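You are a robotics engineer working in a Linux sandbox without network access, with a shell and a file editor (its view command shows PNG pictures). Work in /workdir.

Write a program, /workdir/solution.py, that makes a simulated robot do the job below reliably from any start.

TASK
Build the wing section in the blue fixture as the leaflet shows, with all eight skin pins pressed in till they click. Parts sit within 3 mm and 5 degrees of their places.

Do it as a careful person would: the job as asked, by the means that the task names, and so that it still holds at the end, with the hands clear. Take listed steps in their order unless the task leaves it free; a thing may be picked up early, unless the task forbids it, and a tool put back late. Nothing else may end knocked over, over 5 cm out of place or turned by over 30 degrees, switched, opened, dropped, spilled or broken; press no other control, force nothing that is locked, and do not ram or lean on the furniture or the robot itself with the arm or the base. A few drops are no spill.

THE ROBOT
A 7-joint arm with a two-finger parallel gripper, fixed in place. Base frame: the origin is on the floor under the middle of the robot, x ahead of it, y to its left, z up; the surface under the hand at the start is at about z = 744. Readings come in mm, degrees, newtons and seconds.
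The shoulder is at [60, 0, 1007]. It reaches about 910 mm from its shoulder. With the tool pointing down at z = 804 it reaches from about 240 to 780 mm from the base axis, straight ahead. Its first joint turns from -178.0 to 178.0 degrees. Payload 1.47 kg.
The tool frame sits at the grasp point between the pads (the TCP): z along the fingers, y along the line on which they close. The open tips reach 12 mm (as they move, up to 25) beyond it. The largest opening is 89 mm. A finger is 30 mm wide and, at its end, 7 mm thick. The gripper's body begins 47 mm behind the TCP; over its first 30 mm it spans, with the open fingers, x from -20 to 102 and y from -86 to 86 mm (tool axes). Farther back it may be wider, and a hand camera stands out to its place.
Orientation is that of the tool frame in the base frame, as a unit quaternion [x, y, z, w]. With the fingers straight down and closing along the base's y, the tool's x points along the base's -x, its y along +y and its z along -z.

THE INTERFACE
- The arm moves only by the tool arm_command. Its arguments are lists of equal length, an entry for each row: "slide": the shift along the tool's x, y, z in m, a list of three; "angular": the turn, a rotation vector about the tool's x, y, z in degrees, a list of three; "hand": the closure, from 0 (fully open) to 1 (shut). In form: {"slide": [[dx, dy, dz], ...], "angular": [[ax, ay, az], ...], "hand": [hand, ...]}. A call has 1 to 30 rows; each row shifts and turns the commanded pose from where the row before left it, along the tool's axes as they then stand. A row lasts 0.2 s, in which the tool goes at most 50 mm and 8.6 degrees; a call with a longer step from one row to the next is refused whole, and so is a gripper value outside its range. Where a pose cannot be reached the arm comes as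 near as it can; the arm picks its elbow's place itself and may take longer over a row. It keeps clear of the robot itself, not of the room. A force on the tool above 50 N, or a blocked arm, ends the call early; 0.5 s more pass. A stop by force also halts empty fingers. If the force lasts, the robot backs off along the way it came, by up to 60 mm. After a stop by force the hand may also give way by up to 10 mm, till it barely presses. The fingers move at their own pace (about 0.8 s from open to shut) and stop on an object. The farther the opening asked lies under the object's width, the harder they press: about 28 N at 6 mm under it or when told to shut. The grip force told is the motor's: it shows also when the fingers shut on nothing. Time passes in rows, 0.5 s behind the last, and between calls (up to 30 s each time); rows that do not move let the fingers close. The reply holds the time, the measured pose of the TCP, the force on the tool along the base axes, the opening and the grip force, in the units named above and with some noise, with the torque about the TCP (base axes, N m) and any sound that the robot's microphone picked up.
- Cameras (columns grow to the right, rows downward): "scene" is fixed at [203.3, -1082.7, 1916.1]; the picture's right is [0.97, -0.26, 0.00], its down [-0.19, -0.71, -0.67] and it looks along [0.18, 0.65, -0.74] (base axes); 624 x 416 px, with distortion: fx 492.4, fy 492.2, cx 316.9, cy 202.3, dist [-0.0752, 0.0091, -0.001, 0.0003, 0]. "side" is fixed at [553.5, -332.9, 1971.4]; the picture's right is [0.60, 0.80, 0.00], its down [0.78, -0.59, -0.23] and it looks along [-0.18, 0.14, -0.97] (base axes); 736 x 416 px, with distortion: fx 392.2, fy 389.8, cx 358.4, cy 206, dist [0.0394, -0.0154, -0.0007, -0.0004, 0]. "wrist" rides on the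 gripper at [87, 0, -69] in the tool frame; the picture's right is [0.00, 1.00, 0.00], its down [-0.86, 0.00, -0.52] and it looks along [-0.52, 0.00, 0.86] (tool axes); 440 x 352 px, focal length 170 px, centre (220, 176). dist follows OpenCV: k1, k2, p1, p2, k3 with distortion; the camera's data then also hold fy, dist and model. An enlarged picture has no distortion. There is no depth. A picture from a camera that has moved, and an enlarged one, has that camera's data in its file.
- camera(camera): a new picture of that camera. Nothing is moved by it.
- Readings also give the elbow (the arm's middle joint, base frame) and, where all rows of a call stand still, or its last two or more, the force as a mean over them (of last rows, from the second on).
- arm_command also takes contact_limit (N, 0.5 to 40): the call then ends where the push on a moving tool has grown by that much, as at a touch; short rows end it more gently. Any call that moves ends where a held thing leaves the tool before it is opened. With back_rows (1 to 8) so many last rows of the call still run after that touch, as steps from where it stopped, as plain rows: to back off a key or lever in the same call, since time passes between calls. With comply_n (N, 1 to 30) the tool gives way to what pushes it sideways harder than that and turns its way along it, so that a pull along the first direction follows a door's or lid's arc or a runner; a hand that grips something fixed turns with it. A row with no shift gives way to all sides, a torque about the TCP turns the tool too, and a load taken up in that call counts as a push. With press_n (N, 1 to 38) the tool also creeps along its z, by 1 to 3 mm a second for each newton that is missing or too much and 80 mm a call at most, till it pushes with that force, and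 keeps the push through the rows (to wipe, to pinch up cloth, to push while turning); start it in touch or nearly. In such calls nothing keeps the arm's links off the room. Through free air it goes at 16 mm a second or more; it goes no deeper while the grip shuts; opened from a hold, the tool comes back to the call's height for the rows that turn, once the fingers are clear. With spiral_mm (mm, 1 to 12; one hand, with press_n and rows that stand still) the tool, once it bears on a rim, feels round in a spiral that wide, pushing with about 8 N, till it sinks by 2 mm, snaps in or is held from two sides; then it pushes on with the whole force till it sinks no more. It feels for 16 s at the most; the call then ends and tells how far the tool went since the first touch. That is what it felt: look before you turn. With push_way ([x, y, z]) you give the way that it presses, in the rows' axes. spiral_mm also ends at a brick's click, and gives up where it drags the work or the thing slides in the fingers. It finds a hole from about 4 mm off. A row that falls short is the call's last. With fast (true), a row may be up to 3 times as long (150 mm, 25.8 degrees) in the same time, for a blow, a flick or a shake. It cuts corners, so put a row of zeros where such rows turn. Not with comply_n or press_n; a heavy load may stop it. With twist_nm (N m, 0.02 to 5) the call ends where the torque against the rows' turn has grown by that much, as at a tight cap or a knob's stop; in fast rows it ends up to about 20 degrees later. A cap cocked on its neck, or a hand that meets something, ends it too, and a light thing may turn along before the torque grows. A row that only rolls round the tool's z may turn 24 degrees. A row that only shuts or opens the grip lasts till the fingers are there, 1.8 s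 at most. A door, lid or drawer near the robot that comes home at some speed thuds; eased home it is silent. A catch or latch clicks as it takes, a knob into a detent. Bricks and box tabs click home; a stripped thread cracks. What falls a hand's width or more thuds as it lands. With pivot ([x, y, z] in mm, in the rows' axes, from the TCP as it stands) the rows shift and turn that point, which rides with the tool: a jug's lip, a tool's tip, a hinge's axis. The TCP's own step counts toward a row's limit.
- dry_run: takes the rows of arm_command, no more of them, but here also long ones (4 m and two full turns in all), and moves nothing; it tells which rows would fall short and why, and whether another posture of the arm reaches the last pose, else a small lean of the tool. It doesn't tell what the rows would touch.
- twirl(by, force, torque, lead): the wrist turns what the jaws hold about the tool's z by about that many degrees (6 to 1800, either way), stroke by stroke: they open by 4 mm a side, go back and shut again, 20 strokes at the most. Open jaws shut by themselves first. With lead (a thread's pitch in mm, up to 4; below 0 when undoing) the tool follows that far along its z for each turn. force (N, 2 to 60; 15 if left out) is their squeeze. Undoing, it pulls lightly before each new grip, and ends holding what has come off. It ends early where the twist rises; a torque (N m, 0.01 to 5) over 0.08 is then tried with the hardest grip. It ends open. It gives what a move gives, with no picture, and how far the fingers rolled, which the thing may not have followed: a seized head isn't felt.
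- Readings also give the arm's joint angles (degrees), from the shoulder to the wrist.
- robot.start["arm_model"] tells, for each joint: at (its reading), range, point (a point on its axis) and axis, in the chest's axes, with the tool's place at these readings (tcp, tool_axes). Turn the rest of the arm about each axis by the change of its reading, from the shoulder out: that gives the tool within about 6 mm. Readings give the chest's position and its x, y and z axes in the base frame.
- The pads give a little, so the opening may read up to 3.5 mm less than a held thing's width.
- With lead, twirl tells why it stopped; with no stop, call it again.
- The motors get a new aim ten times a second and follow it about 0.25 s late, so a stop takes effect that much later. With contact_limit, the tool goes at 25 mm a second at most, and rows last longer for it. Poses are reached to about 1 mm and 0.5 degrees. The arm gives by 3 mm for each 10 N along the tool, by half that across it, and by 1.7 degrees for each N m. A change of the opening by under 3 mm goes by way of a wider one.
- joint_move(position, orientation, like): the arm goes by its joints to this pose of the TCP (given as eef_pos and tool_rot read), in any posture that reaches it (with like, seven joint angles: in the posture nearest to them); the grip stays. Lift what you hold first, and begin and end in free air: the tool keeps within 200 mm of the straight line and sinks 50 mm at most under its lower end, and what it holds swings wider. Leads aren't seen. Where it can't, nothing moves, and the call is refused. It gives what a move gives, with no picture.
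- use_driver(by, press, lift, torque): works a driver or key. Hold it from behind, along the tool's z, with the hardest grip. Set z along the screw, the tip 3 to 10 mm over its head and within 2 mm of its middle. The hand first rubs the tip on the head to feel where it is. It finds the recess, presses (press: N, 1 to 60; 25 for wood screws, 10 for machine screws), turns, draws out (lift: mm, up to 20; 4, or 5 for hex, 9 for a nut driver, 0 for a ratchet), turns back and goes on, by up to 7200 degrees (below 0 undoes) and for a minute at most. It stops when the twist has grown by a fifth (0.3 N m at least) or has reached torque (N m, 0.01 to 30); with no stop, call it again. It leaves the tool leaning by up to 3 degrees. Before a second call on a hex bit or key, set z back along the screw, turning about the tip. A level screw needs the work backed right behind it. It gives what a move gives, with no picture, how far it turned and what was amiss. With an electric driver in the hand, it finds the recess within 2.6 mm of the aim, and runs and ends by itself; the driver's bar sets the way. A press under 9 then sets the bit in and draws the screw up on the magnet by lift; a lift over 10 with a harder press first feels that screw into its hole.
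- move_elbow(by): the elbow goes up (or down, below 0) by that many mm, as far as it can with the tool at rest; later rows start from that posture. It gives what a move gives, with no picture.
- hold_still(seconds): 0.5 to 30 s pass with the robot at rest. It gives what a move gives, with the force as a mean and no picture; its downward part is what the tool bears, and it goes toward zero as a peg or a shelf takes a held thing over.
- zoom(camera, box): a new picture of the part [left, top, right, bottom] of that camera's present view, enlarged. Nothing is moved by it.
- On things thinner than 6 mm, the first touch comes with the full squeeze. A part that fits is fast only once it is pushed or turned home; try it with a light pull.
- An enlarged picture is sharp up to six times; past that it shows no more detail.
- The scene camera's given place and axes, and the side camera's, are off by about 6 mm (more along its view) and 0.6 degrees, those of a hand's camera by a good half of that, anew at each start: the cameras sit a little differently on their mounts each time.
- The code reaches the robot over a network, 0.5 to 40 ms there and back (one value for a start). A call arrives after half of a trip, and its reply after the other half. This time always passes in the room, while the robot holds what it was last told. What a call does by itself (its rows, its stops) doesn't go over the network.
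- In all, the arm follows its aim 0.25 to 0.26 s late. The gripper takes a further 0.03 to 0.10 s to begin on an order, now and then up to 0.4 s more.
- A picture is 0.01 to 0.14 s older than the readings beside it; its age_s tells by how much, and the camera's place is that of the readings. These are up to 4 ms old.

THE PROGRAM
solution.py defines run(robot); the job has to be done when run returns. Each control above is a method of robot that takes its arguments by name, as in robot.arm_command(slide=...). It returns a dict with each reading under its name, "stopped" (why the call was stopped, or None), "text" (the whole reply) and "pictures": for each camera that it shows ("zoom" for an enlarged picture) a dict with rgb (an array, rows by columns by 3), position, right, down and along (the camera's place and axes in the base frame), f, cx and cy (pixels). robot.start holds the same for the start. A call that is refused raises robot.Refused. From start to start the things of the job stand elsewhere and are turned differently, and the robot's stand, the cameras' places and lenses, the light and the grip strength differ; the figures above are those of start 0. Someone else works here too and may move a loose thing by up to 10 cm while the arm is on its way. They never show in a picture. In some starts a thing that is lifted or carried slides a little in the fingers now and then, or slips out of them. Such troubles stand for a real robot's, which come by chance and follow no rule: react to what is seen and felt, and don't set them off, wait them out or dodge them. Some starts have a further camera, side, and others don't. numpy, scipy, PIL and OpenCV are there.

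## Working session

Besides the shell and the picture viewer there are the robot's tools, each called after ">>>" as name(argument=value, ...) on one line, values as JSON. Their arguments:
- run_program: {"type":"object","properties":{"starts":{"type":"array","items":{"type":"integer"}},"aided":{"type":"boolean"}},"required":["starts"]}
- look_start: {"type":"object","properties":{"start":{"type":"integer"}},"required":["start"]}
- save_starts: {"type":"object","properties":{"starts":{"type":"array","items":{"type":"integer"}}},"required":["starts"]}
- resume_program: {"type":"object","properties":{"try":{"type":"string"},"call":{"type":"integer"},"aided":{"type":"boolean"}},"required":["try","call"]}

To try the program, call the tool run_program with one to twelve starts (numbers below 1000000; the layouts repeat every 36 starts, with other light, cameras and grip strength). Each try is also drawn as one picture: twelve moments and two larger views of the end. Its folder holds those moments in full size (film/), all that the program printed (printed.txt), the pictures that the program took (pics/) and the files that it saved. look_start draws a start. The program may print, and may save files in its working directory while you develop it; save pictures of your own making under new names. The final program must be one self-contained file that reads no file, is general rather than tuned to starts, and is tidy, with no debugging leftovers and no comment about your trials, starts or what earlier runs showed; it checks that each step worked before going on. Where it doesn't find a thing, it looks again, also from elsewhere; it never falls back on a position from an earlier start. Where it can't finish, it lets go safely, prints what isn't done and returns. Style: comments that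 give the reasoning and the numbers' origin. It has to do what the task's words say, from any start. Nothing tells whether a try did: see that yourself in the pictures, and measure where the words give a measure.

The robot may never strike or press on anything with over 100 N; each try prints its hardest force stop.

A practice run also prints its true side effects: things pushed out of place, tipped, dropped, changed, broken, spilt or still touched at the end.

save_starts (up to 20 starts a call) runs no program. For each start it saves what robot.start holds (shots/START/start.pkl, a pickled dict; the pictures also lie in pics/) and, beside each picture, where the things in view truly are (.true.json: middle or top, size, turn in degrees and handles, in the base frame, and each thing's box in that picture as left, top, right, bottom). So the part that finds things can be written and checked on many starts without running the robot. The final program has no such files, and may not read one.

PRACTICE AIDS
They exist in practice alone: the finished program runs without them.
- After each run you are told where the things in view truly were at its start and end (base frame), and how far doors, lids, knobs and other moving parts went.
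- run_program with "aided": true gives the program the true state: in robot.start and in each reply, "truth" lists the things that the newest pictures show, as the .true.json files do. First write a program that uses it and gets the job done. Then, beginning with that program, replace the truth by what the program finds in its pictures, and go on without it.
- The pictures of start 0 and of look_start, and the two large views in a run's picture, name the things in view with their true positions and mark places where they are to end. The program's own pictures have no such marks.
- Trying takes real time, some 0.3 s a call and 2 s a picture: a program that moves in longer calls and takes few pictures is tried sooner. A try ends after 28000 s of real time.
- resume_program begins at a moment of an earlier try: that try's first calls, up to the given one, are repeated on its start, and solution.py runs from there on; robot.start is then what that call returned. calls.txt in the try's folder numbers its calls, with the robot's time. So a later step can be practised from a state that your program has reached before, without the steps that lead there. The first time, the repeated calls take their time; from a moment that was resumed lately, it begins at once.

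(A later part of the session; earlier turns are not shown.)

>>> run_program(starts=[108,109,110,111,112,113,114,115,120,121,122,123], aided=true)

```text
start 108: the program ran to its end; ended at 845 s after 540 calls; force stops 0; side effects: none; picture: runs/014_start108/film.png
truly, at the start (base frame, mm): wing rib middle [402.0, 238.0, 773.0], turned -90.0 degrees; wing rib middle [402.0, 204.0, 773.0], turned -90.0 degrees; wing rib middle [402.0, 170.0, 773.0], turned -90.0 degrees; wing rib middle [402.0, 136.0, 773.0], turned -90.0 degrees; wing rib middle [402.0, 102.0, 773.0], turned -90.0 degrees; wing spar middle [416.0, -267.0, 758.0], turned -4.0 degrees; stringer middle [349.0, 287.0, 746.0], turned 4.0 degrees; wing spar middle [413.0, -314.0, 758.0], turned 0.0 degrees; stringer middle [516.0, 391.0, 746.0], turned 27.0 degrees; skin panel middle [615.0, -452.0, 754.0], turned 1.0 degrees; skin pin middle [274.0, -552.0, 771.0], turned 0.0 degrees; skin pin middle [310.0, -552.0, 771.0], turned 0.0 degrees; skin pin middle [346.0, -552.0, 771.0], turned 0.0 degrees; skin pin middle [382.0, -552.0, 771.0], turned 0.0 degrees; skin pin middle [418.0, -552.0, 771.0], turned 0.0 degrees; skin pin middle [454.0, -552.0, 771.0], turned 0.0 degrees
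truly, at the end (base frame, mm): wing rib middle [413.0, 1.0, 777.0], turned -90.0 degrees; wing rib middle [413.0, -47.0, 777.0], turned -90.0 degrees; wing rib middle [413.0, -95.0, 777.0], turned -90.0 degrees; wing rib middle [413.0, -143.0, 777.0], turned -90.0 degrees; wing rib middle [413.0, -191.0, 777.0], turned -90.0 degrees; wing spar middle [340.0, -95.0, 784.0], turned -90.0 degrees; stringer middle [380.0, -94.0, 796.0], turned -90.0 degrees; wing spar middle [461.0, -95.0, 784.0], turned -90.0 degrees; stringer middle [420.0, -95.0, 796.0], turned -90.0 degrees; skin panel middle [400.0, -95.0, 817.0], turned -90.0 degrees; skin pin middle [310.0, -552.0, 771.0], turned 0.0 degrees; skin pin middle [212.0, -186.0, 746.0], turned -36.0 degrees; skin pin middle [461.0, -71.0, 817.0], turned 45.0 degrees; skin pin middle [340.0, -23.0, 817.0], turned 110.0 degrees; skin pin middle [461.0, -23.0, 817.0], turned -14.0 degrees; skin pin middle [490.0, -552.0, 771.0], turned 0.0 degrees
Trying again: the spar slipped out of the fingers
Trying again: the stringer slipped out of the fingers
Trying again: the stringer slipped out of the fingers
Trying again: stopped on the way: stopped in row 15: the held thing left the tool; the commanded pose is now the measured one
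Trying again: the pin slipped out of the fingers
Trying again: stopped on the way: stopped in row 4: the held thing left the tool; the commanded pose is now the measured one
Trying again: the pin slipped out of the fingers
Stopping: a pin has gone astray and can't be found
Not in place: 5 x pin

start 109: the program ran to its end; ended at 667 s after 447 calls; force stops 0; side effects: wing pin on the floor; picture: runs/014_start109/film.png
truly, at the start (base frame, mm): wing rib middle [116.0, 594.0, 773.0], turned -45.0 degrees; wing rib middle [140.0, 570.0, 773.0], turned -45.0 degrees; wing rib middle [165.0, 546.0, 773.0], turned -45.0 degrees; wing rib middle [189.0, 522.0, 773.0], turned -45.0 degrees; wing rib middle [213.0, 498.0, 773.0], turned -45.0 degrees; wing spar middle [512.0, 272.0, 758.0], turned 52.0 degrees; stringer middle [117.0, 669.0, 746.0], turned 52.0 degrees; wing spar middle [338.0, 175.0, 758.0], turned -40.0 degrees; stringer middle [39.0, 710.0, 746.0], turned 47.0 degrees; skin panel middle [607.0, 149.0, 754.0], turned 44.0 degrees; skin pin middle [584.0, -55.0, 771.0], turned 45.0 degrees; skin pin middle [610.0, -30.0, 771.0], turned 45.0 degrees; skin pin middle [635.0, -4.0, 771.0], turned 45.0 degrees; skin pin middle [660.0, 21.0, 771.0], turned 45.0 degrees; skin pin middle [686.0, 47.0, 771.0], turned 45.0 degrees; skin pin middle [711.0, 72.0, 771.0], turned 45.0 degrees
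truly, at the end (base frame, mm): wing rib middle [291.0, 434.0, 777.0], turned -45.0 degrees; wing rib middle [325.0, 400.0, 777.0], turned -45.0 degrees; wing rib middle [359.0, 366.0, 777.0], turned -45.0 degrees; wing rib middle [393.0, 332.0, 777.0], turned -45.0 degrees; wing rib middle [427.0, 298.0, 777.0], turned -45.0 degrees; wing spar middle [307.0, 315.0, 784.0], turned 135.0 degrees; stringer middle [364.0, 371.0, 796.0], turned 135.0 degrees; wing spar middle [393.0, 399.0, 784.0], turned 135.0 degrees; stringer middle [336.0, 343.0, 796.0], turned -45.0 degrees; skin panel middle [350.0, 357.0, 817.0], turned 135.0 degrees; skin pin middle [584.0, -55.0, 771.0], turned 45.0 degrees; skin pin middle [610.0, -30.0, 771.0], turned 45.0 degrees; skin pin middle [635.0, -4.0, 771.0], turned 45.0 degrees; skin pin middle [38.0, 315.0, 6.0], turned 34.0 degrees; skin pin middle [375.0, 416.0, 817.0], turned 59.0 degrees; skin pin middle [257.0, 366.0, 817.0], turned 120.0 degrees
Trying again: the skin slipped out of the fingers
Trying again: the pin slipped out of the fingers
Trying again: the pin slipped out of the fingers
Trying again: the pin slipped out of the fingers
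Trying again: no viewpoint is within reach
Trying again: no viewpoint is within reach
Trying again: no viewpoint is within reach
Trying again: no viewpoint is within reach
Trying again: no viewpoint is within reach
Trying again: no viewpoint is within reach
Trying again: no viewpoint is within reach
Trying again: no viewpoint is within reach
Trying again: no viewpoint is within reach
Stopping: too much has gone wrong
Not in place: 5 x pin

start 110: the program ran to its end; ended at 938 s after 614 calls; force stops 0; side effects: none; picture: runs/014_start110/film.png
truly, at the start (base frame, mm): wing rib middle [452.0, 388.0, 773.0], turned -90.0 degrees; wing rib middle [452.0, 354.0, 773.0], turned -90.0 degrees; wing rib middle [452.0, 320.0, 773.0], turned -90.0 degrees; wing rib middle [452.0, 286.0, 773.0], turned -90.0 degrees; wing rib middle [452.0, 252.0, 773.0], turned -90.0 degrees; wing spar middle [396.0, -119.0, 758.0], turned -4.0 degrees; stringer middle [469.0, 547.0, 746.0], turned 162.0 degrees; wing spar middle [434.0, -170.0, 758.0], turned 2.0 degrees; stringer middle [535.0, 447.0, 746.0], turned -8.0 degrees; skin panel middle [440.0, -278.0, 754.0], turned -1.0 degrees; skin pin middle [324.0, -402.0, 771.0], turned 0.0 degrees; skin pin middle [360.0, -402.0, 771.0], turned 0.0 degrees; skin pin middle [396.0, -402.0, 771.0], turned 0.0 degrees; skin pin middle [432.0, -402.0, 771.0], turned 0.0 degrees; skin pin middle [468.0, -402.0, 771.0], turned 0.0 degrees; skin pin middle [504.0, -402.0, 771.0], turned 0.0 degrees
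truly, at the end (base frame, mm): wing rib middle [463.0, 151.0, 777.0], turned -90.0 degrees; wing rib middle [463.0, 103.0, 777.0], turned -90.0 degrees; wing rib middle [463.0, 55.0, 777.0], turned -90.0 degrees; wing rib middle [463.0, 7.0, 777.0], turned -90.0 degrees; wing rib middle [463.0, -41.0, 777.0], turned -90.0 degrees; wing spar middle [510.0, 55.0, 784.0], turned -90.0 degrees; stringer middle [470.0, 54.0, 796.0], turned -90.0 degrees; wing spar middle [390.0, 55.0, 784.0], turned 90.0 degrees; stringer middle [430.0, 54.0, 796.0], turned 90.0 degrees; skin panel middle [450.0, 55.0, 817.0], turned 90.0 degrees; skin pin middle [390.0, -17.0, 817.0], turned 45.0 degrees; skin pin middle [510.0, -17.0, 817.0], turned -136.0 degrees; skin pin middle [510.0, 31.0, 817.0], turned -165.0 degrees; skin pin middle [390.0, 127.0, 817.0], turned 45.0 degrees; skin pin middle [510.0, 127.0, 817.0], turned 45.0 degrees; skin pin middle [510.0, 79.0, 817.0], turned 45.0 degrees
Trying again: the spar slipped out of the fingers
Trying again: a spar is not where it was
Trying again: the stringer slipped out of the fingers
Trying again: the pin slipped out of the fingers
Trying again: the pin slipped out of the fingers
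The wing section is built and all eight pins are home.

start 111: the program ran to its end; ended at 340 s after 209 calls; force stops 0; side effects: none; picture: runs/014_start111/film.png
truly, at the start (base frame, mm): wing rib middle [402.0, 338.0, 773.0], turned -90.0 degrees; wing rib middle [402.0, 304.0, 773.0], turned -90.0 degrees; wing rib middle [402.0, 270.0, 773.0], turned -90.0 degrees; wing rib middle [402.0, 236.0, 773.0], turned -90.0 degrees; wing rib middle [402.0, 202.0, 773.0], turned -90.0 degrees; wing spar middle [441.0, -195.0, 758.0], turned 0.0 degrees; stringer middle [376.0, 483.0, 746.0], turned -11.0 degrees; wing spar middle [400.0, -229.0, 758.0], turned 0.0 degrees; stringer middle [524.0, 386.0, 746.0], turned 0.0 degrees; skin panel middle [492.0, -345.0, 754.0], turned -174.0 degrees; skin pin middle [274.0, -452.0, 771.0], turned 0.0 degrees; skin pin middle [310.0, -452.0, 771.0], turned 0.0 degrees; skin pin middle [346.0, -452.0, 771.0], turned 0.0 degrees; skin pin middle [382.0, -452.0, 771.0], turned 0.0 degrees; skin pin middle [418.0, -452.0, 771.0], turned 0.0 degrees; skin pin middle [454.0, -452.0, 771.0], turned 0.0 degrees
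truly, at the end (base frame, mm): wing rib middle [413.0, 101.0, 777.0], turned -90.0 degrees; wing rib middle [413.0, 53.0, 777.0], turned -90.0 degrees; wing rib middle [413.0, 5.0, 777.0], turned -90.0 degrees; wing rib middle [413.0, -43.0, 777.0], turned -90.0 degrees; wing rib middle [413.0, -91.0, 777.0], turned -90.0 degrees; wing spar middle [400.0, 212.0, 769.0], turned 0.0 degrees; stringer middle [376.0, 483.0, 746.0], turned -11.0 degrees; wing spar middle [461.0, 5.0, 784.0], turned 90.0 degrees; stringer middle [524.0, 386.0, 746.0], turned 0.0 degrees; skin panel middle [492.0, -345.0, 754.0], turned -174.0 degrees; skin pin middle [274.0, -452.0, 771.0], turned 0.0 degrees; skin pin middle [310.0, -452.0, 771.0], turned 0.0 degrees; skin pin middle [346.0, -452.0, 771.0], turned 0.0 degrees; skin pin middle [382.0, -452.0, 771.0], turned 0.0 degrees; skin pin middle [418.0, -452.0, 771.0], turned 0.0 degrees; skin pin middle [454.0, -452.0, 771.0], turned 0.0 degrees
Trying again: the spar slipped out of the fingers
Stopping: there is no way to take the next spar
Not in place: 1 x spar, 2 x stringer, 1 x skin, 8 x pin

start 112: the program ran to its end; ended at 631 s after 360 calls; force stops 0; side effects: none; picture: runs/014_start112/film.png
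truly, at the start (base frame, mm): wing rib middle [116.0, 665.0, 773.0], turned -45.0 degrees; wing rib middle [140.0, 641.0, 773.0], turned -45.0 degrees; wing rib middle [165.0, 617.0, 773.0], turned -45.0 degrees; wing rib middle [189.0, 593.0, 773.0], turned -45.0 degrees; wing rib middle [213.0, 569.0, 773.0], turned -45.0 degrees; wing spar middle [494.0, 324.0, 758.0], turned 42.0 degrees; stringer middle [-2.0, 748.0, 746.0], turned -129.0 degrees; wing spar middle [484.0, 235.0, 758.0], turned 38.0 degrees; stringer middle [37.0, 685.0, 746.0], turned 32.0 degrees; skin panel middle [578.0, 159.0, 754.0], turned 47.0 degrees; skin pin middle [584.0, 15.0, 771.0], turned 45.0 degrees; skin pin middle [610.0, 41.0, 771.0], turned 45.0 degrees; skin pin middle [635.0, 66.0, 771.0], turned 45.0 degrees; skin pin middle [660.0, 92.0, 771.0], turned 45.0 degrees; skin pin middle [686.0, 117.0, 771.0], turned 45.0 degrees; skin pin middle [711.0, 143.0, 771.0], turned 45.0 degrees
truly, at the end (base frame, mm): wing rib middle [325.0, 471.0, 777.0], turned -45.0 degrees; wing rib middle [291.0, 504.0, 777.0], turned -45.0 degrees; wing rib middle [359.0, 436.0, 777.0], turned -45.0 degrees; wing rib middle [393.0, 403.0, 777.0], turned -45.0 degrees; wing rib middle [427.0, 369.0, 777.0], turned -45.0 degrees; wing spar middle [494.0, 324.0, 758.0], turned 42.0 degrees; stringer middle [-2.0, 748.0, 746.0], turned -129.0 degrees; wing spar middle [204.0, 574.0, 769.0], turned 45.0 degrees; stringer middle [37.0, 685.0, 746.0], turned 32.0 degrees; skin panel middle [578.0, 159.0, 754.0], turned 47.0 degrees; skin pin middle [584.0, 15.0, 771.0], turned 45.0 degrees; skin pin middle [610.0, 41.0, 771.0], turned 45.0 degrees; skin pin middle [635.0, 66.0, 771.0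], turned 45.0 degrees; skin pin middle [660.0, 92.0, 771.0], turned 45.0 degrees; skin pin middle [686.0, 117.0, 771.0], turned 45.0 degrees; skin pin middle [711.0, 143.0, 771.0], turned 45.0 degrees
Trying again: stopped on the way: the held thing left the tool; the commanded pose is now the measured one
Trying again: the fingers met something on the way down to a rib
Trying again: the spar slipped out of the fingers
Stopping: a spar has gone astray and can't be found
Not in place: 2 x spar, 2 x stringer, 1 x skin, 8 x pin

start 113: the program ran to its end; ended at 817 s after 544 calls; force stops 0; side effects: none; picture: runs/014_start113/film.png
truly, at the start (base frame, mm): wing rib middle [552.0, 388.0, 773.0], turned -90.0 degrees; wing rib middle [552.0, 354.0, 773.0], turned -90.0 degrees; wing rib middle [552.0, 320.0, 773.0], turned -90.0 degrees; wing rib middle [552.0, 286.0, 773.0], turned -90.0 degrees; wing rib middle [552.0, 252.0, 773.0], turned -90.0 degrees; wing spar middle [570.0, -141.0, 758.0], turned 0.0 degrees; stringer middle [548.0, 421.0, 746.0], turned 2.0 degrees; wing spar middle [494.0, -191.0, 758.0], turned -174.0 degrees; stringer middle [688.0, 507.0, 746.0], turned 176.0 degrees; skin panel middle [523.0, -304.0, 754.0], turned -1.0 degrees; skin pin middle [424.0, -402.0, 771.0], turned 0.0 degrees; skin pin middle [460.0, -402.0, 771.0], turned 0.0 degrees; skin pin middle [496.0, -402.0, 771.0], turned 0.0 degrees; skin pin middle [532.0, -402.0, 771.0], turned 0.0 degrees; skin pin middle [568.0, -402.0, 771.0], turned 0.0 degrees; skin pin middle [604.0, -402.0, 771.0], turned 0.0 degrees
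truly, at the end (base frame, mm): wing rib middle [562.0, 151.0, 777.0], turned -90.0 degrees; wing rib middle [562.0, 103.0, 777.0], turned -90.0 degrees; wing rib middle [562.0, 55.0, 777.0], turned -90.0 degrees; wing rib middle [562.0, 7.0, 777.0], turned -90.0 degrees; wing rib middle [563.0, -41.0, 777.0], turned -90.0 degrees; wing spar middle [490.0, 55.0, 784.0], turned 90.0 degrees; stringer middle [570.0, 55.0, 796.0], turned 90.0 degrees; wing spar middle [610.0, 55.0, 784.0], turned -90.0 degrees; stringer middle [530.0, 56.0, 796.0], turned 90.0 degrees; skin panel middle [550.0, 55.0, 817.0], turned 90.0 degrees; skin pin middle [610.0, 79.0, 817.0], turned 45.0 degrees; skin pin middle [610.0, 127.0, 817.0], turned 45.0 degrees; skin pin middle [490.0, 127.0, 817.0], turned 45.0 degrees; skin pin middle [490.0, 79.0, 817.0], turned 45.0 degrees; skin pin middle [610.0, 31.0, 817.0], turned 45.0 degrees; skin pin middle [490.0, 31.0, 817.0], turned 18.0 degrees
Trying again: the spar slipped out of the fingers
Trying again: the pin slipped out of the fingers
The wing section is built and all eight pins are home.

start 114: the program ran to its end; ended at 400 s after 227 calls; force stops 0; side effects: none; picture: runs/014_start114/film.png
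truly, at the start (base frame, mm): wing rib middle [502.0, 388.0, 773.0], turned -90.0 degrees; wing rib middle [502.0, 354.0, 773.0], turned -90.0 degrees; wing rib middle [502.0, 320.0, 773.0], turned -90.0 degrees; wing rib middle [502.0, 286.0, 773.0], turned -90.0 degrees; wing rib middle [502.0, 252.0, 773.0], turned -90.0 degrees; wing spar middle [448.0, -126.0, 758.0], turned -173.0 degrees; stringer middle [590.0, 430.0, 746.0], turned -1.0 degrees; wing spar middle [657.0, -46.0, 758.0], turned 88.0 degrees; stringer middle [513.0, 548.0, 746.0], turned 159.0 degrees; skin panel middle [496.0, -288.0, 754.0], turned -178.0 degrees; skin pin middle [374.0, -402.0, 771.0], turned 0.0 degrees; skin pin middle [410.0, -402.0, 771.0], turned 0.0 degrees; skin pin middle [446.0, -402.0, 771.0], turned 0.0 degrees; skin pin middle [482.0, -402.0, 771.0], turned 0.0 degrees; skin pin middle [518.0, -402.0, 771.0], turned 0.0 degrees; skin pin middle [554.0, -402.0, 771.0], turned 0.0 degrees
truly, at the end (base frame, mm): wing rib middle [512.0, 151.0, 777.0], turned -90.0 degrees; wing rib middle [512.0, 103.0, 777.0], turned -90.0 degrees; wing rib middle [512.0, 55.0, 777.0], turned -90.0 degrees; wing rib middle [513.0, 7.0, 777.0], turned -90.0 degrees; wing rib middle [513.0, -41.0, 777.0], turned -90.0 degrees; wing spar middle [500.0, 262.0, 769.0], turned 0.0 degrees; stringer middle [590.0, 430.0, 746.0], turned -1.0 degrees; wing spar middle [657.0, -46.0, 758.0], turned 88.0 degrees; stringer middle [513.0, 548.0, 746.0], turned 159.0 degrees; skin panel middle [496.0, -288.0, 754.0], turned -178.0 degrees; skin pin middle [374.0, -402.0, 771.0], turned 0.0 degrees; skin pin middle [410.0, -402.0, 771.0], turned 0.0 degrees; skin pin middle [446.0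, -402.0, 771.0], turned 0.0 degrees; skin pin middle [482.0, -402.0, 771.0], turned 0.0 degrees; skin pin middle [518.0, -402.0, 771.0], turned 0.0 degrees; skin pin middle [554.0, -402.0, 771.0], turned 0.0 degrees
Trying again: the spar slipped out of the fingers
Trying again: the fingers met something on the way down to a spar
Stopping: a spar has gone astray and can't be found
Not in place: 2 x spar, 2 x stringer, 1 x skin, 8 x pin

start 115: the program ran to its end; ended at 856 s after 562 calls; force stops 0; side effects: none; picture: runs/014_start115/film.png
truly, at the start (base frame, mm): wing rib middle [452.0, 388.0, 773.0], turned -90.0 degrees; wing rib middle [452.0, 354.0, 773.0], turned -90.0 degrees; wing rib middle [452.0, 320.0, 773.0], turned -90.0 degrees; wing rib middle [452.0, 286.0, 773.0], turned -90.0 degrees; wing rib middle [452.0, 252.0, 773.0], turned -90.0 degrees; wing spar middle [422.0, -127.0, 758.0], turned 7.0 degrees; stringer middle [443.0, 466.0, 746.0], turned 180.0 degrees; wing spar middle [453.0, -177.0, 758.0], turned 0.0 degrees; stringer middle [407.0, 545.0, 746.0], turned -172.0 degrees; skin panel middle [581.0, -277.0, 754.0], turned -177.0 degrees; skin pin middle [324.0, -402.0, 771.0], turned 0.0 degrees; skin pin middle [360.0, -402.0, 771.0], turned 0.0 degrees; skin pin middle [396.0, -402.0, 771.0], turned 0.0 degrees; skin pin middle [432.0, -402.0, 771.0], turned 0.0 degrees; skin pin middle [468.0, -402.0, 771.0], turned 0.0 degrees; skin pin middle [504.0, -402.0, 771.0], turned 0.0 degrees
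truly, at the end (base frame, mm): wing rib middle [462.0, 151.0, 777.0], turned -90.0 degrees; wing rib middle [462.0, 103.0, 777.0], turned -90.0 degrees; wing rib middle [462.0, 55.0, 777.0], turned -90.0 degrees; wing rib middle [462.0, 7.0, 777.0], turned -90.0 degrees; wing rib middle [462.0, -41.0, 777.0], turned -90.0 degrees; wing spar middle [510.0, 55.0, 784.0], turned -90.0 degrees; stringer middle [430.0, 55.0, 796.0], turned -90.0 degrees; wing spar middle [390.0, 54.0, 784.0], turned 90.0 degrees; stringer middle [470.0, 54.0, 796.0], turned -90.0 degrees; skin panel middle [450.0, 55.0, 817.0], turned -90.0 degrees; skin pin middle [510.0, -17.0, 817.0], turned 45.0 degrees; skin pin middle [390.0, 30.0, 817.0], turned 45.0 degrees; skin pin middle [510.0, 31.0, 817.0], turned 45.0 degrees; skin pin middle [389.0, 126.0, 817.0], turned 45.0 degrees; skin pin middle [510.0, 127.0, 817.0], turned 45.0 degrees; skin pin middle [510.0, 79.0, 817.0], turned 136.0 degrees
Trying again: the spar slipped out of the fingers
Trying again: the stringer slipped out of the fingers
Trying again: stopped on the way: stopped in row 5: the held thing left the tool; the commanded pose is now the measured one
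Trying again: stopped on the way: stopped in row 5: the held thing left the tool; the commanded pose is now the measured one
Trying again: stopped on the way: stopped in row 4: the held thing left the tool; the commanded pose is now the measured one
Stopping: there is no way to take the next pin
Not in place: 1 x pin

start 120: the program ran to its end; ended at 965 s after 605 calls; force stops 0; side effects: none; picture: runs/014_start120/film.png
truly, at the start (base frame, mm): wing rib middle [116.0, 594.0, 773.0], turned -45.0 degrees; wing rib middle [140.0, 570.0, 773.0], turned -45.0 degrees; wing rib middle [165.0, 546.0, 773.0], turned -45.0 degrees; wing rib middle [189.0, 522.0, 773.0], turned -45.0 degrees; wing rib middle [213.0, 498.0, 773.0], turned -45.0 degrees; wing spar middle [497.0, 253.0, 758.0], turned 37.0 degrees; stringer middle [91.0, 645.0, 746.0], turned 50.0 degrees; wing spar middle [489.0, 173.0, 758.0], turned 43.0 degrees; stringer middle [-5.0, 668.0, 746.0], turned -152.0 degrees; skin panel middle [627.0, 123.0, 754.0], turned 47.0 degrees; skin pin middle [584.0, -55.0, 771.0], turned 45.0 degrees; skin pin middle [610.0, -30.0, 771.0], turned 45.0 degrees; skin pin middle [635.0, -4.0, 771.0], turned 45.0 degrees; skin pin middle [660.0, 21.0, 771.0], turned 45.0 degrees; skin pin middle [686.0, 47.0, 771.0], turned 45.0 degrees; skin pin middle [711.0, 72.0, 771.0], turned 45.0 degrees
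truly, at the end (base frame, mm): wing rib middle [291.0, 434.0, 777.0], turned -45.0 degrees; wing rib middle [325.0, 400.0, 777.0], turned -45.0 degrees; wing rib middle [359.0, 366.0, 777.0], turned -45.0 degrees; wing rib middle [393.0, 332.0, 777.0], turned -45.0 degrees; wing rib middle [427.0, 298.0, 777.0], turned -45.0 degrees; wing spar middle [393.0, 400.0, 784.0], turned 135.0 degrees; stringer middle [364.0, 371.0, 796.0], turned 135.0 degrees; wing spar middle [307.0, 314.0, 784.0], turned 135.0 degrees; stringer middle [335.0, 343.0, 796.0], turned -45.0 degrees; skin panel middle [350.0, 357.0, 817.0], turned 135.0 degrees; skin pin middle [444.0, 349.0, 817.0], turned 90.0 degrees; skin pin middle [324.0, 298.0, 817.0], turned 45.0 degrees; skin pin middle [410.0, 383.0, 817.0], turned 44.0 degrees; skin pin middle [290.0, 332.0, 817.0], turned 45.0 degrees; skin pin middle [376.0, 417.0, 817.0], turned 45.0 degrees; skin pin middle [256.0, 365.0, 817.0], turned 45.0 degrees
Trying again: the stringer slipped out of the fingers
Trying again: the pin slipped out of the fingers
Trying again: the pin does not sit in its place
Trying again: the pin does not sit in its place
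Trying again: the pin does not sit in its place
Trying again: the pin does not sit in its place
Stopping: there is no way to take the next pin
Not in place: 1 x pin

start 121: the program ran to its end; ended at 264 s after 176 calls; force stops 0; side effects: none; picture: runs/014_start121/film.png
truly, at the start (base frame, mm): wing rib middle [502.0, 438.0, 773.0], turned -90.0 degrees; wing rib middle [502.0, 404.0, 773.0], turned -90.0 degrees; wing rib middle [502.0, 370.0, 773.0], turned -90.0 degrees; wing rib middle [502.0, 336.0, 773.0], turned -90.0 degrees; wing rib middle [502.0, 302.0, 773.0], turned -90.0 degrees; wing spar middle [560.0, -74.0, 758.0], turned 12.0 degrees; stringer middle [486.0, 484.0, 746.0], turned 0.0 degrees; wing spar middle [500.0, -129.0, 758.0], turned 0.0 degrees; stringer middle [438.0, 565.0, 746.0], turned 154.0 degrees; skin panel middle [522.0, -239.0, 754.0], turned 4.0 degrees; skin pin middle [374.0, -352.0, 771.0], turned 0.0 degrees; skin pin middle [410.0, -352.0, 771.0], turned 0.0 degrees; skin pin middle [446.0, -352.0, 771.0], turned 0.0 degrees; skin pin middle [482.0, -352.0, 771.0], turned 0.0 degrees; skin pin middle [518.0, -352.0, 771.0], turned 0.0 degrees; skin pin middle [554.0, -352.0, 771.0], turned 0.0 degrees
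truly, at the end (base frame, mm): wing rib middle [512.0, 201.0, 777.0], turned -90.0 degrees; wing rib middle [512.0, 153.0, 777.0], turned -90.0 degrees; wing rib middle [512.0, 105.0, 777.0], turned -90.0 degrees; wing rib middle [512.0, 57.0, 777.0], turned -90.0 degrees; wing rib middle [512.0, 9.0, 777.0], turned -90.0 degrees; wing spar middle [560.0, 106.0, 784.0], turned -90.0 degrees; stringer middle [486.0, 484.0, 746.0], turned 0.0 degrees; wing spar middle [686.0, 71.0, 747.0], turned 98.0 degrees; stringer middle [438.0, 565.0, 746.0], turned 154.0 degrees; skin panel middle [522.0, -239.0, 754.0], turned 4.0 degrees; skin pin middle [374.0, -352.0, 771.0], turned 0.0 degrees; skin pin middle [410.0, -352.0, 771.0], turned 0.0 degrees; skin pin middle [446.0, -352.0, 771.0], turned 0.0 degrees; skin pin middle [482.0, -352.0, 771.0], turned 0.0 degrees; skin pin middle [518.0, -352.0, 771.0], turned 0.0 degrees; skin pin middle [554.0, -352.0, 771.0], turned 0.0 degrees
Trying again: the spar slipped out of the fingers
Stopping: there is no way to take the next spar
Not in place: 1 x spar, 2 x stringer, 1 x skin, 8 x pin

start 122: the program ran to its end; ended at 976 s after 621 calls; force stops 0; side effects: none; picture: runs/014_start122/film.png
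truly, at the start (base frame, mm): wing rib middle [185.0, 593.0, 773.0], turned -45.0 degrees; wing rib middle [211.0, 570.0, 773.0], turned -45.0 degrees; wing rib middle [235.0, 546.0, 773.0], turned -45.0 degrees; wing rib middle [259.0, 522.0, 773.0], turned -45.0 degrees; wing rib middle [283.0, 498.0, 773.0], turned -45.0 degrees; wing spar middle [524.0, 224.0, 758.0], turned -141.0 degrees; stringer middle [130.0, 613.0, 746.0], turned 49.0 degrees; wing spar middle [600.0, 226.0, 758.0], turned 43.0 degrees; stringer middle [111.0, 700.0, 746.0], turned 63.0 degrees; skin panel middle [673.0, 120.0, 754.0], turned 52.0 degrees; skin pin middle [655.0, -55.0, 771.0], turned 45.0 degrees; skin pin middle [680.0, -30.0, 771.0], turned 45.0 degrees; skin pin middle [706.0, -4.0, 771.0], turned 45.0 degrees; skin pin middle [731.0, 21.0, 771.0], turned 45.0 degrees; skin pin middle [757.0, 47.0, 771.0], turned 45.0 degrees; skin pin middle [782.0, 72.0, 771.0], turned 45.0 degrees
truly, at the end (base frame, mm): wing rib middle [362.0, 434.0, 777.0], turned -45.0 degrees; wing rib middle [396.0, 400.0, 777.0], turned -45.0 degrees; wing rib middle [430.0, 366.0, 777.0], turned -45.0 degrees; wing rib middle [464.0, 332.0, 777.0], turned -45.0 degrees; wing rib middle [498.0, 298.0, 777.0], turned -45.0 degrees; wing spar middle [378.0, 314.0, 784.0], turned -45.0 degrees; stringer middle [407.0, 343.0, 796.0], turned -45.0 degrees; wing spar middle [463.0, 399.0, 784.0], turned -45.0 degrees; stringer middle [435.0, 372.0, 796.0], turned 135.0 degrees; skin panel middle [421.0, 357.0, 817.0], turned -45.0 degrees; skin pin middle [446.0, 416.0, 817.0], turned 90.0 degrees; skin pin middle [504.0, 421.0, 758.0], turned -50.0 degrees; skin pin middle [327.0, 365.0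, 817.0], turned 30.0 degrees; skin pin middle [413.0, 450.0, 817.0], turned 45.0 degrees; skin pin middle [481.0, 382.0, 817.0], turned 163.0 degrees; skin pin middle [361.0, 331.0, 817.0], turned 45.0 degrees
Trying again: the spar slipped out of the fingers
Trying again: the stringer slipped out of the fingers
Trying again: the pin slipped out of the fingers
Trying again: the pin slipped out of the fingers
Trying again: the pin slipped out of the fingers
Stopping: there is no way to take the next pin
Not in place: 1 x pin

start 123: the program ran to its end; ended at 504 s after 356 calls; force stops 0; side effects: wing pin on the floor; picture: runs/014_start123/film.png
truly, at the start (base frame, mm): wing rib middle [452.0, 338.0, 773.0], turned -90.0 degrees; wing rib middle [452.0, 304.0, 773.0], turned -90.0 degrees; wing rib middle [452.0, 270.0, 773.0], turned -90.0 degrees; wing rib middle [452.0, 236.0, 773.0], turned -90.0 degrees; wing rib middle [452.0, 202.0, 773.0], turned -90.0 degrees; wing spar middle [432.0, -177.0, 758.0], turned -1.0 degrees; stringer middle [495.0, 412.0, 746.0], turned 17.0 degrees; wing spar middle [480.0, -239.0, 758.0], turned -6.0 degrees; stringer middle [477.0, 516.0, 746.0], turned -159.0 degrees; skin panel middle [439.0, -358.0, 754.0], turned 0.0 degrees; skin pin middle [324.0, -452.0, 771.0], turned 0.0 degrees; skin pin middle [360.0, -452.0, 771.0], turned 0.0 degrees; skin pin middle [396.0, -452.0, 771.0], turned 0.0 degrees; skin pin middle [432.0, -452.0, 771.0], turned 0.0 degrees; skin pin middle [468.0, -452.0, 771.0], turned 0.0 degrees; skin pin middle [504.0, -452.0, 771.0], turned 0.0 degrees
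truly, at the end (base frame, mm): wing rib middle [463.0, 101.0, 777.0], turned -90.0 degrees; wing rib middle [462.0, 53.0, 777.0], turned -90.0 degrees; wing rib middle [462.0, 5.0, 777.0], turned -90.0 degrees; wing rib middle [462.0, -43.0, 777.0], turned -90.0 degrees; wing rib middle [462.0, -91.0, 777.0], turned -90.0 degrees; wing spar middle [390.0, 5.0, 784.0], turned 90.0 degrees; stringer middle [470.0, 5.0, 796.0], turned 90.0 degrees; wing spar middle [510.0, 5.0, 784.0], turned 90.0 degrees; stringer middle [430.0, 4.0, 796.0], turned -90.0 degrees; skin panel middle [450.0, 5.0, 817.0], turned 90.0 degrees; skin pin middle [324.0, -452.0, 771.0], turned 0.0 degrees; skin pin middle [360.0, -452.0, 771.0], turned 0.0 degrees; skin pin middle [396.0, -452.0, 771.0], turned 0.0 degrees; skin pin middle [432.0, -452.0, 771.0], turned 0.0 degrees; skin pin middle [468.0, -452.0, 771.0], turned 0.0 degrees; skin pin middle [511.0, 77.0, 817.0], turned 45.0 degrees
Trying again: the spar slipped out of the fingers
Trying again: the pin slipped out of the fingers
Trying again: no viewpoint is within reach
Trying again: no viewpoint is within reach
Trying again: no viewpoint is within reach
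Trying again: no viewpoint is within reach
Trying again: no viewpoint is within reach
Trying again: no viewpoint is within reach
Trying again: no viewpoint is within reach
Trying again: no viewpoint is within reach
Trying again: no viewpoint is within reach
Trying again: no viewpoint is within reach
Trying again: no viewpoint is within reach
Stopping: too much has gone wrong
Not in place: 7 x pin
```

```bash
cd /workdir; ls; ls runs | tail -30; wc -l src/*; cat dev/build.sh; cat dev/lg.sh
```

```text
dev
old
pics
runs
shots
solution.py
src
start0
012_start42
012_start43
012_start44
012_start45
012_start46
012_start47
013_start48
013_start49
013_start50
013_start51
013_start52
013_start53
013_start54
013_start55
013_start72
013_start77
013_start80
013_start83
014_start108
014_start109
014_start110
014_start111
014_start112
014_start113
014_start114
014_start115
014_start120
014_start121
014_start122
014_start123
   16 src/00_head.py
  150 src/10_geometry.py
  211 src/20_models.py
  342 src/30_vision.py
  121 src/40_arm.py
  300 src/50_scene.py
  590 src/60_job.py
 1730 total
#!/bin/bash
cd /workdir
if [ "$1" = final ]; then for f in src/*.py; do cat $f; echo; echo; done | grep -v '#DEV' | python3 -c "
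import sys,re; s=sys.stdin.read(); sys.stdout.write(re.sub(r'\n{4,}','\n\n\n',s).rstrip()+'\n')" > solution.py
else for f in src/*.py dev/devtools.py $1; do cat $f; echo; echo; done > solution.py; fi
python3 -c "import time;t=time.time();import solution;print('ok',round(time.time()-t,1))"; wc -l solution.py
#!/bin/bash
# usage: lg.sh run_start  [grep -E pattern]
sed -e 's/stopped in row \([0-9]*\): the force on the tool changed.*/STOP/' /workdir/runs/$1/log.txt | grep -E "${2:-.}" | cut -c1-${3:-170}
```

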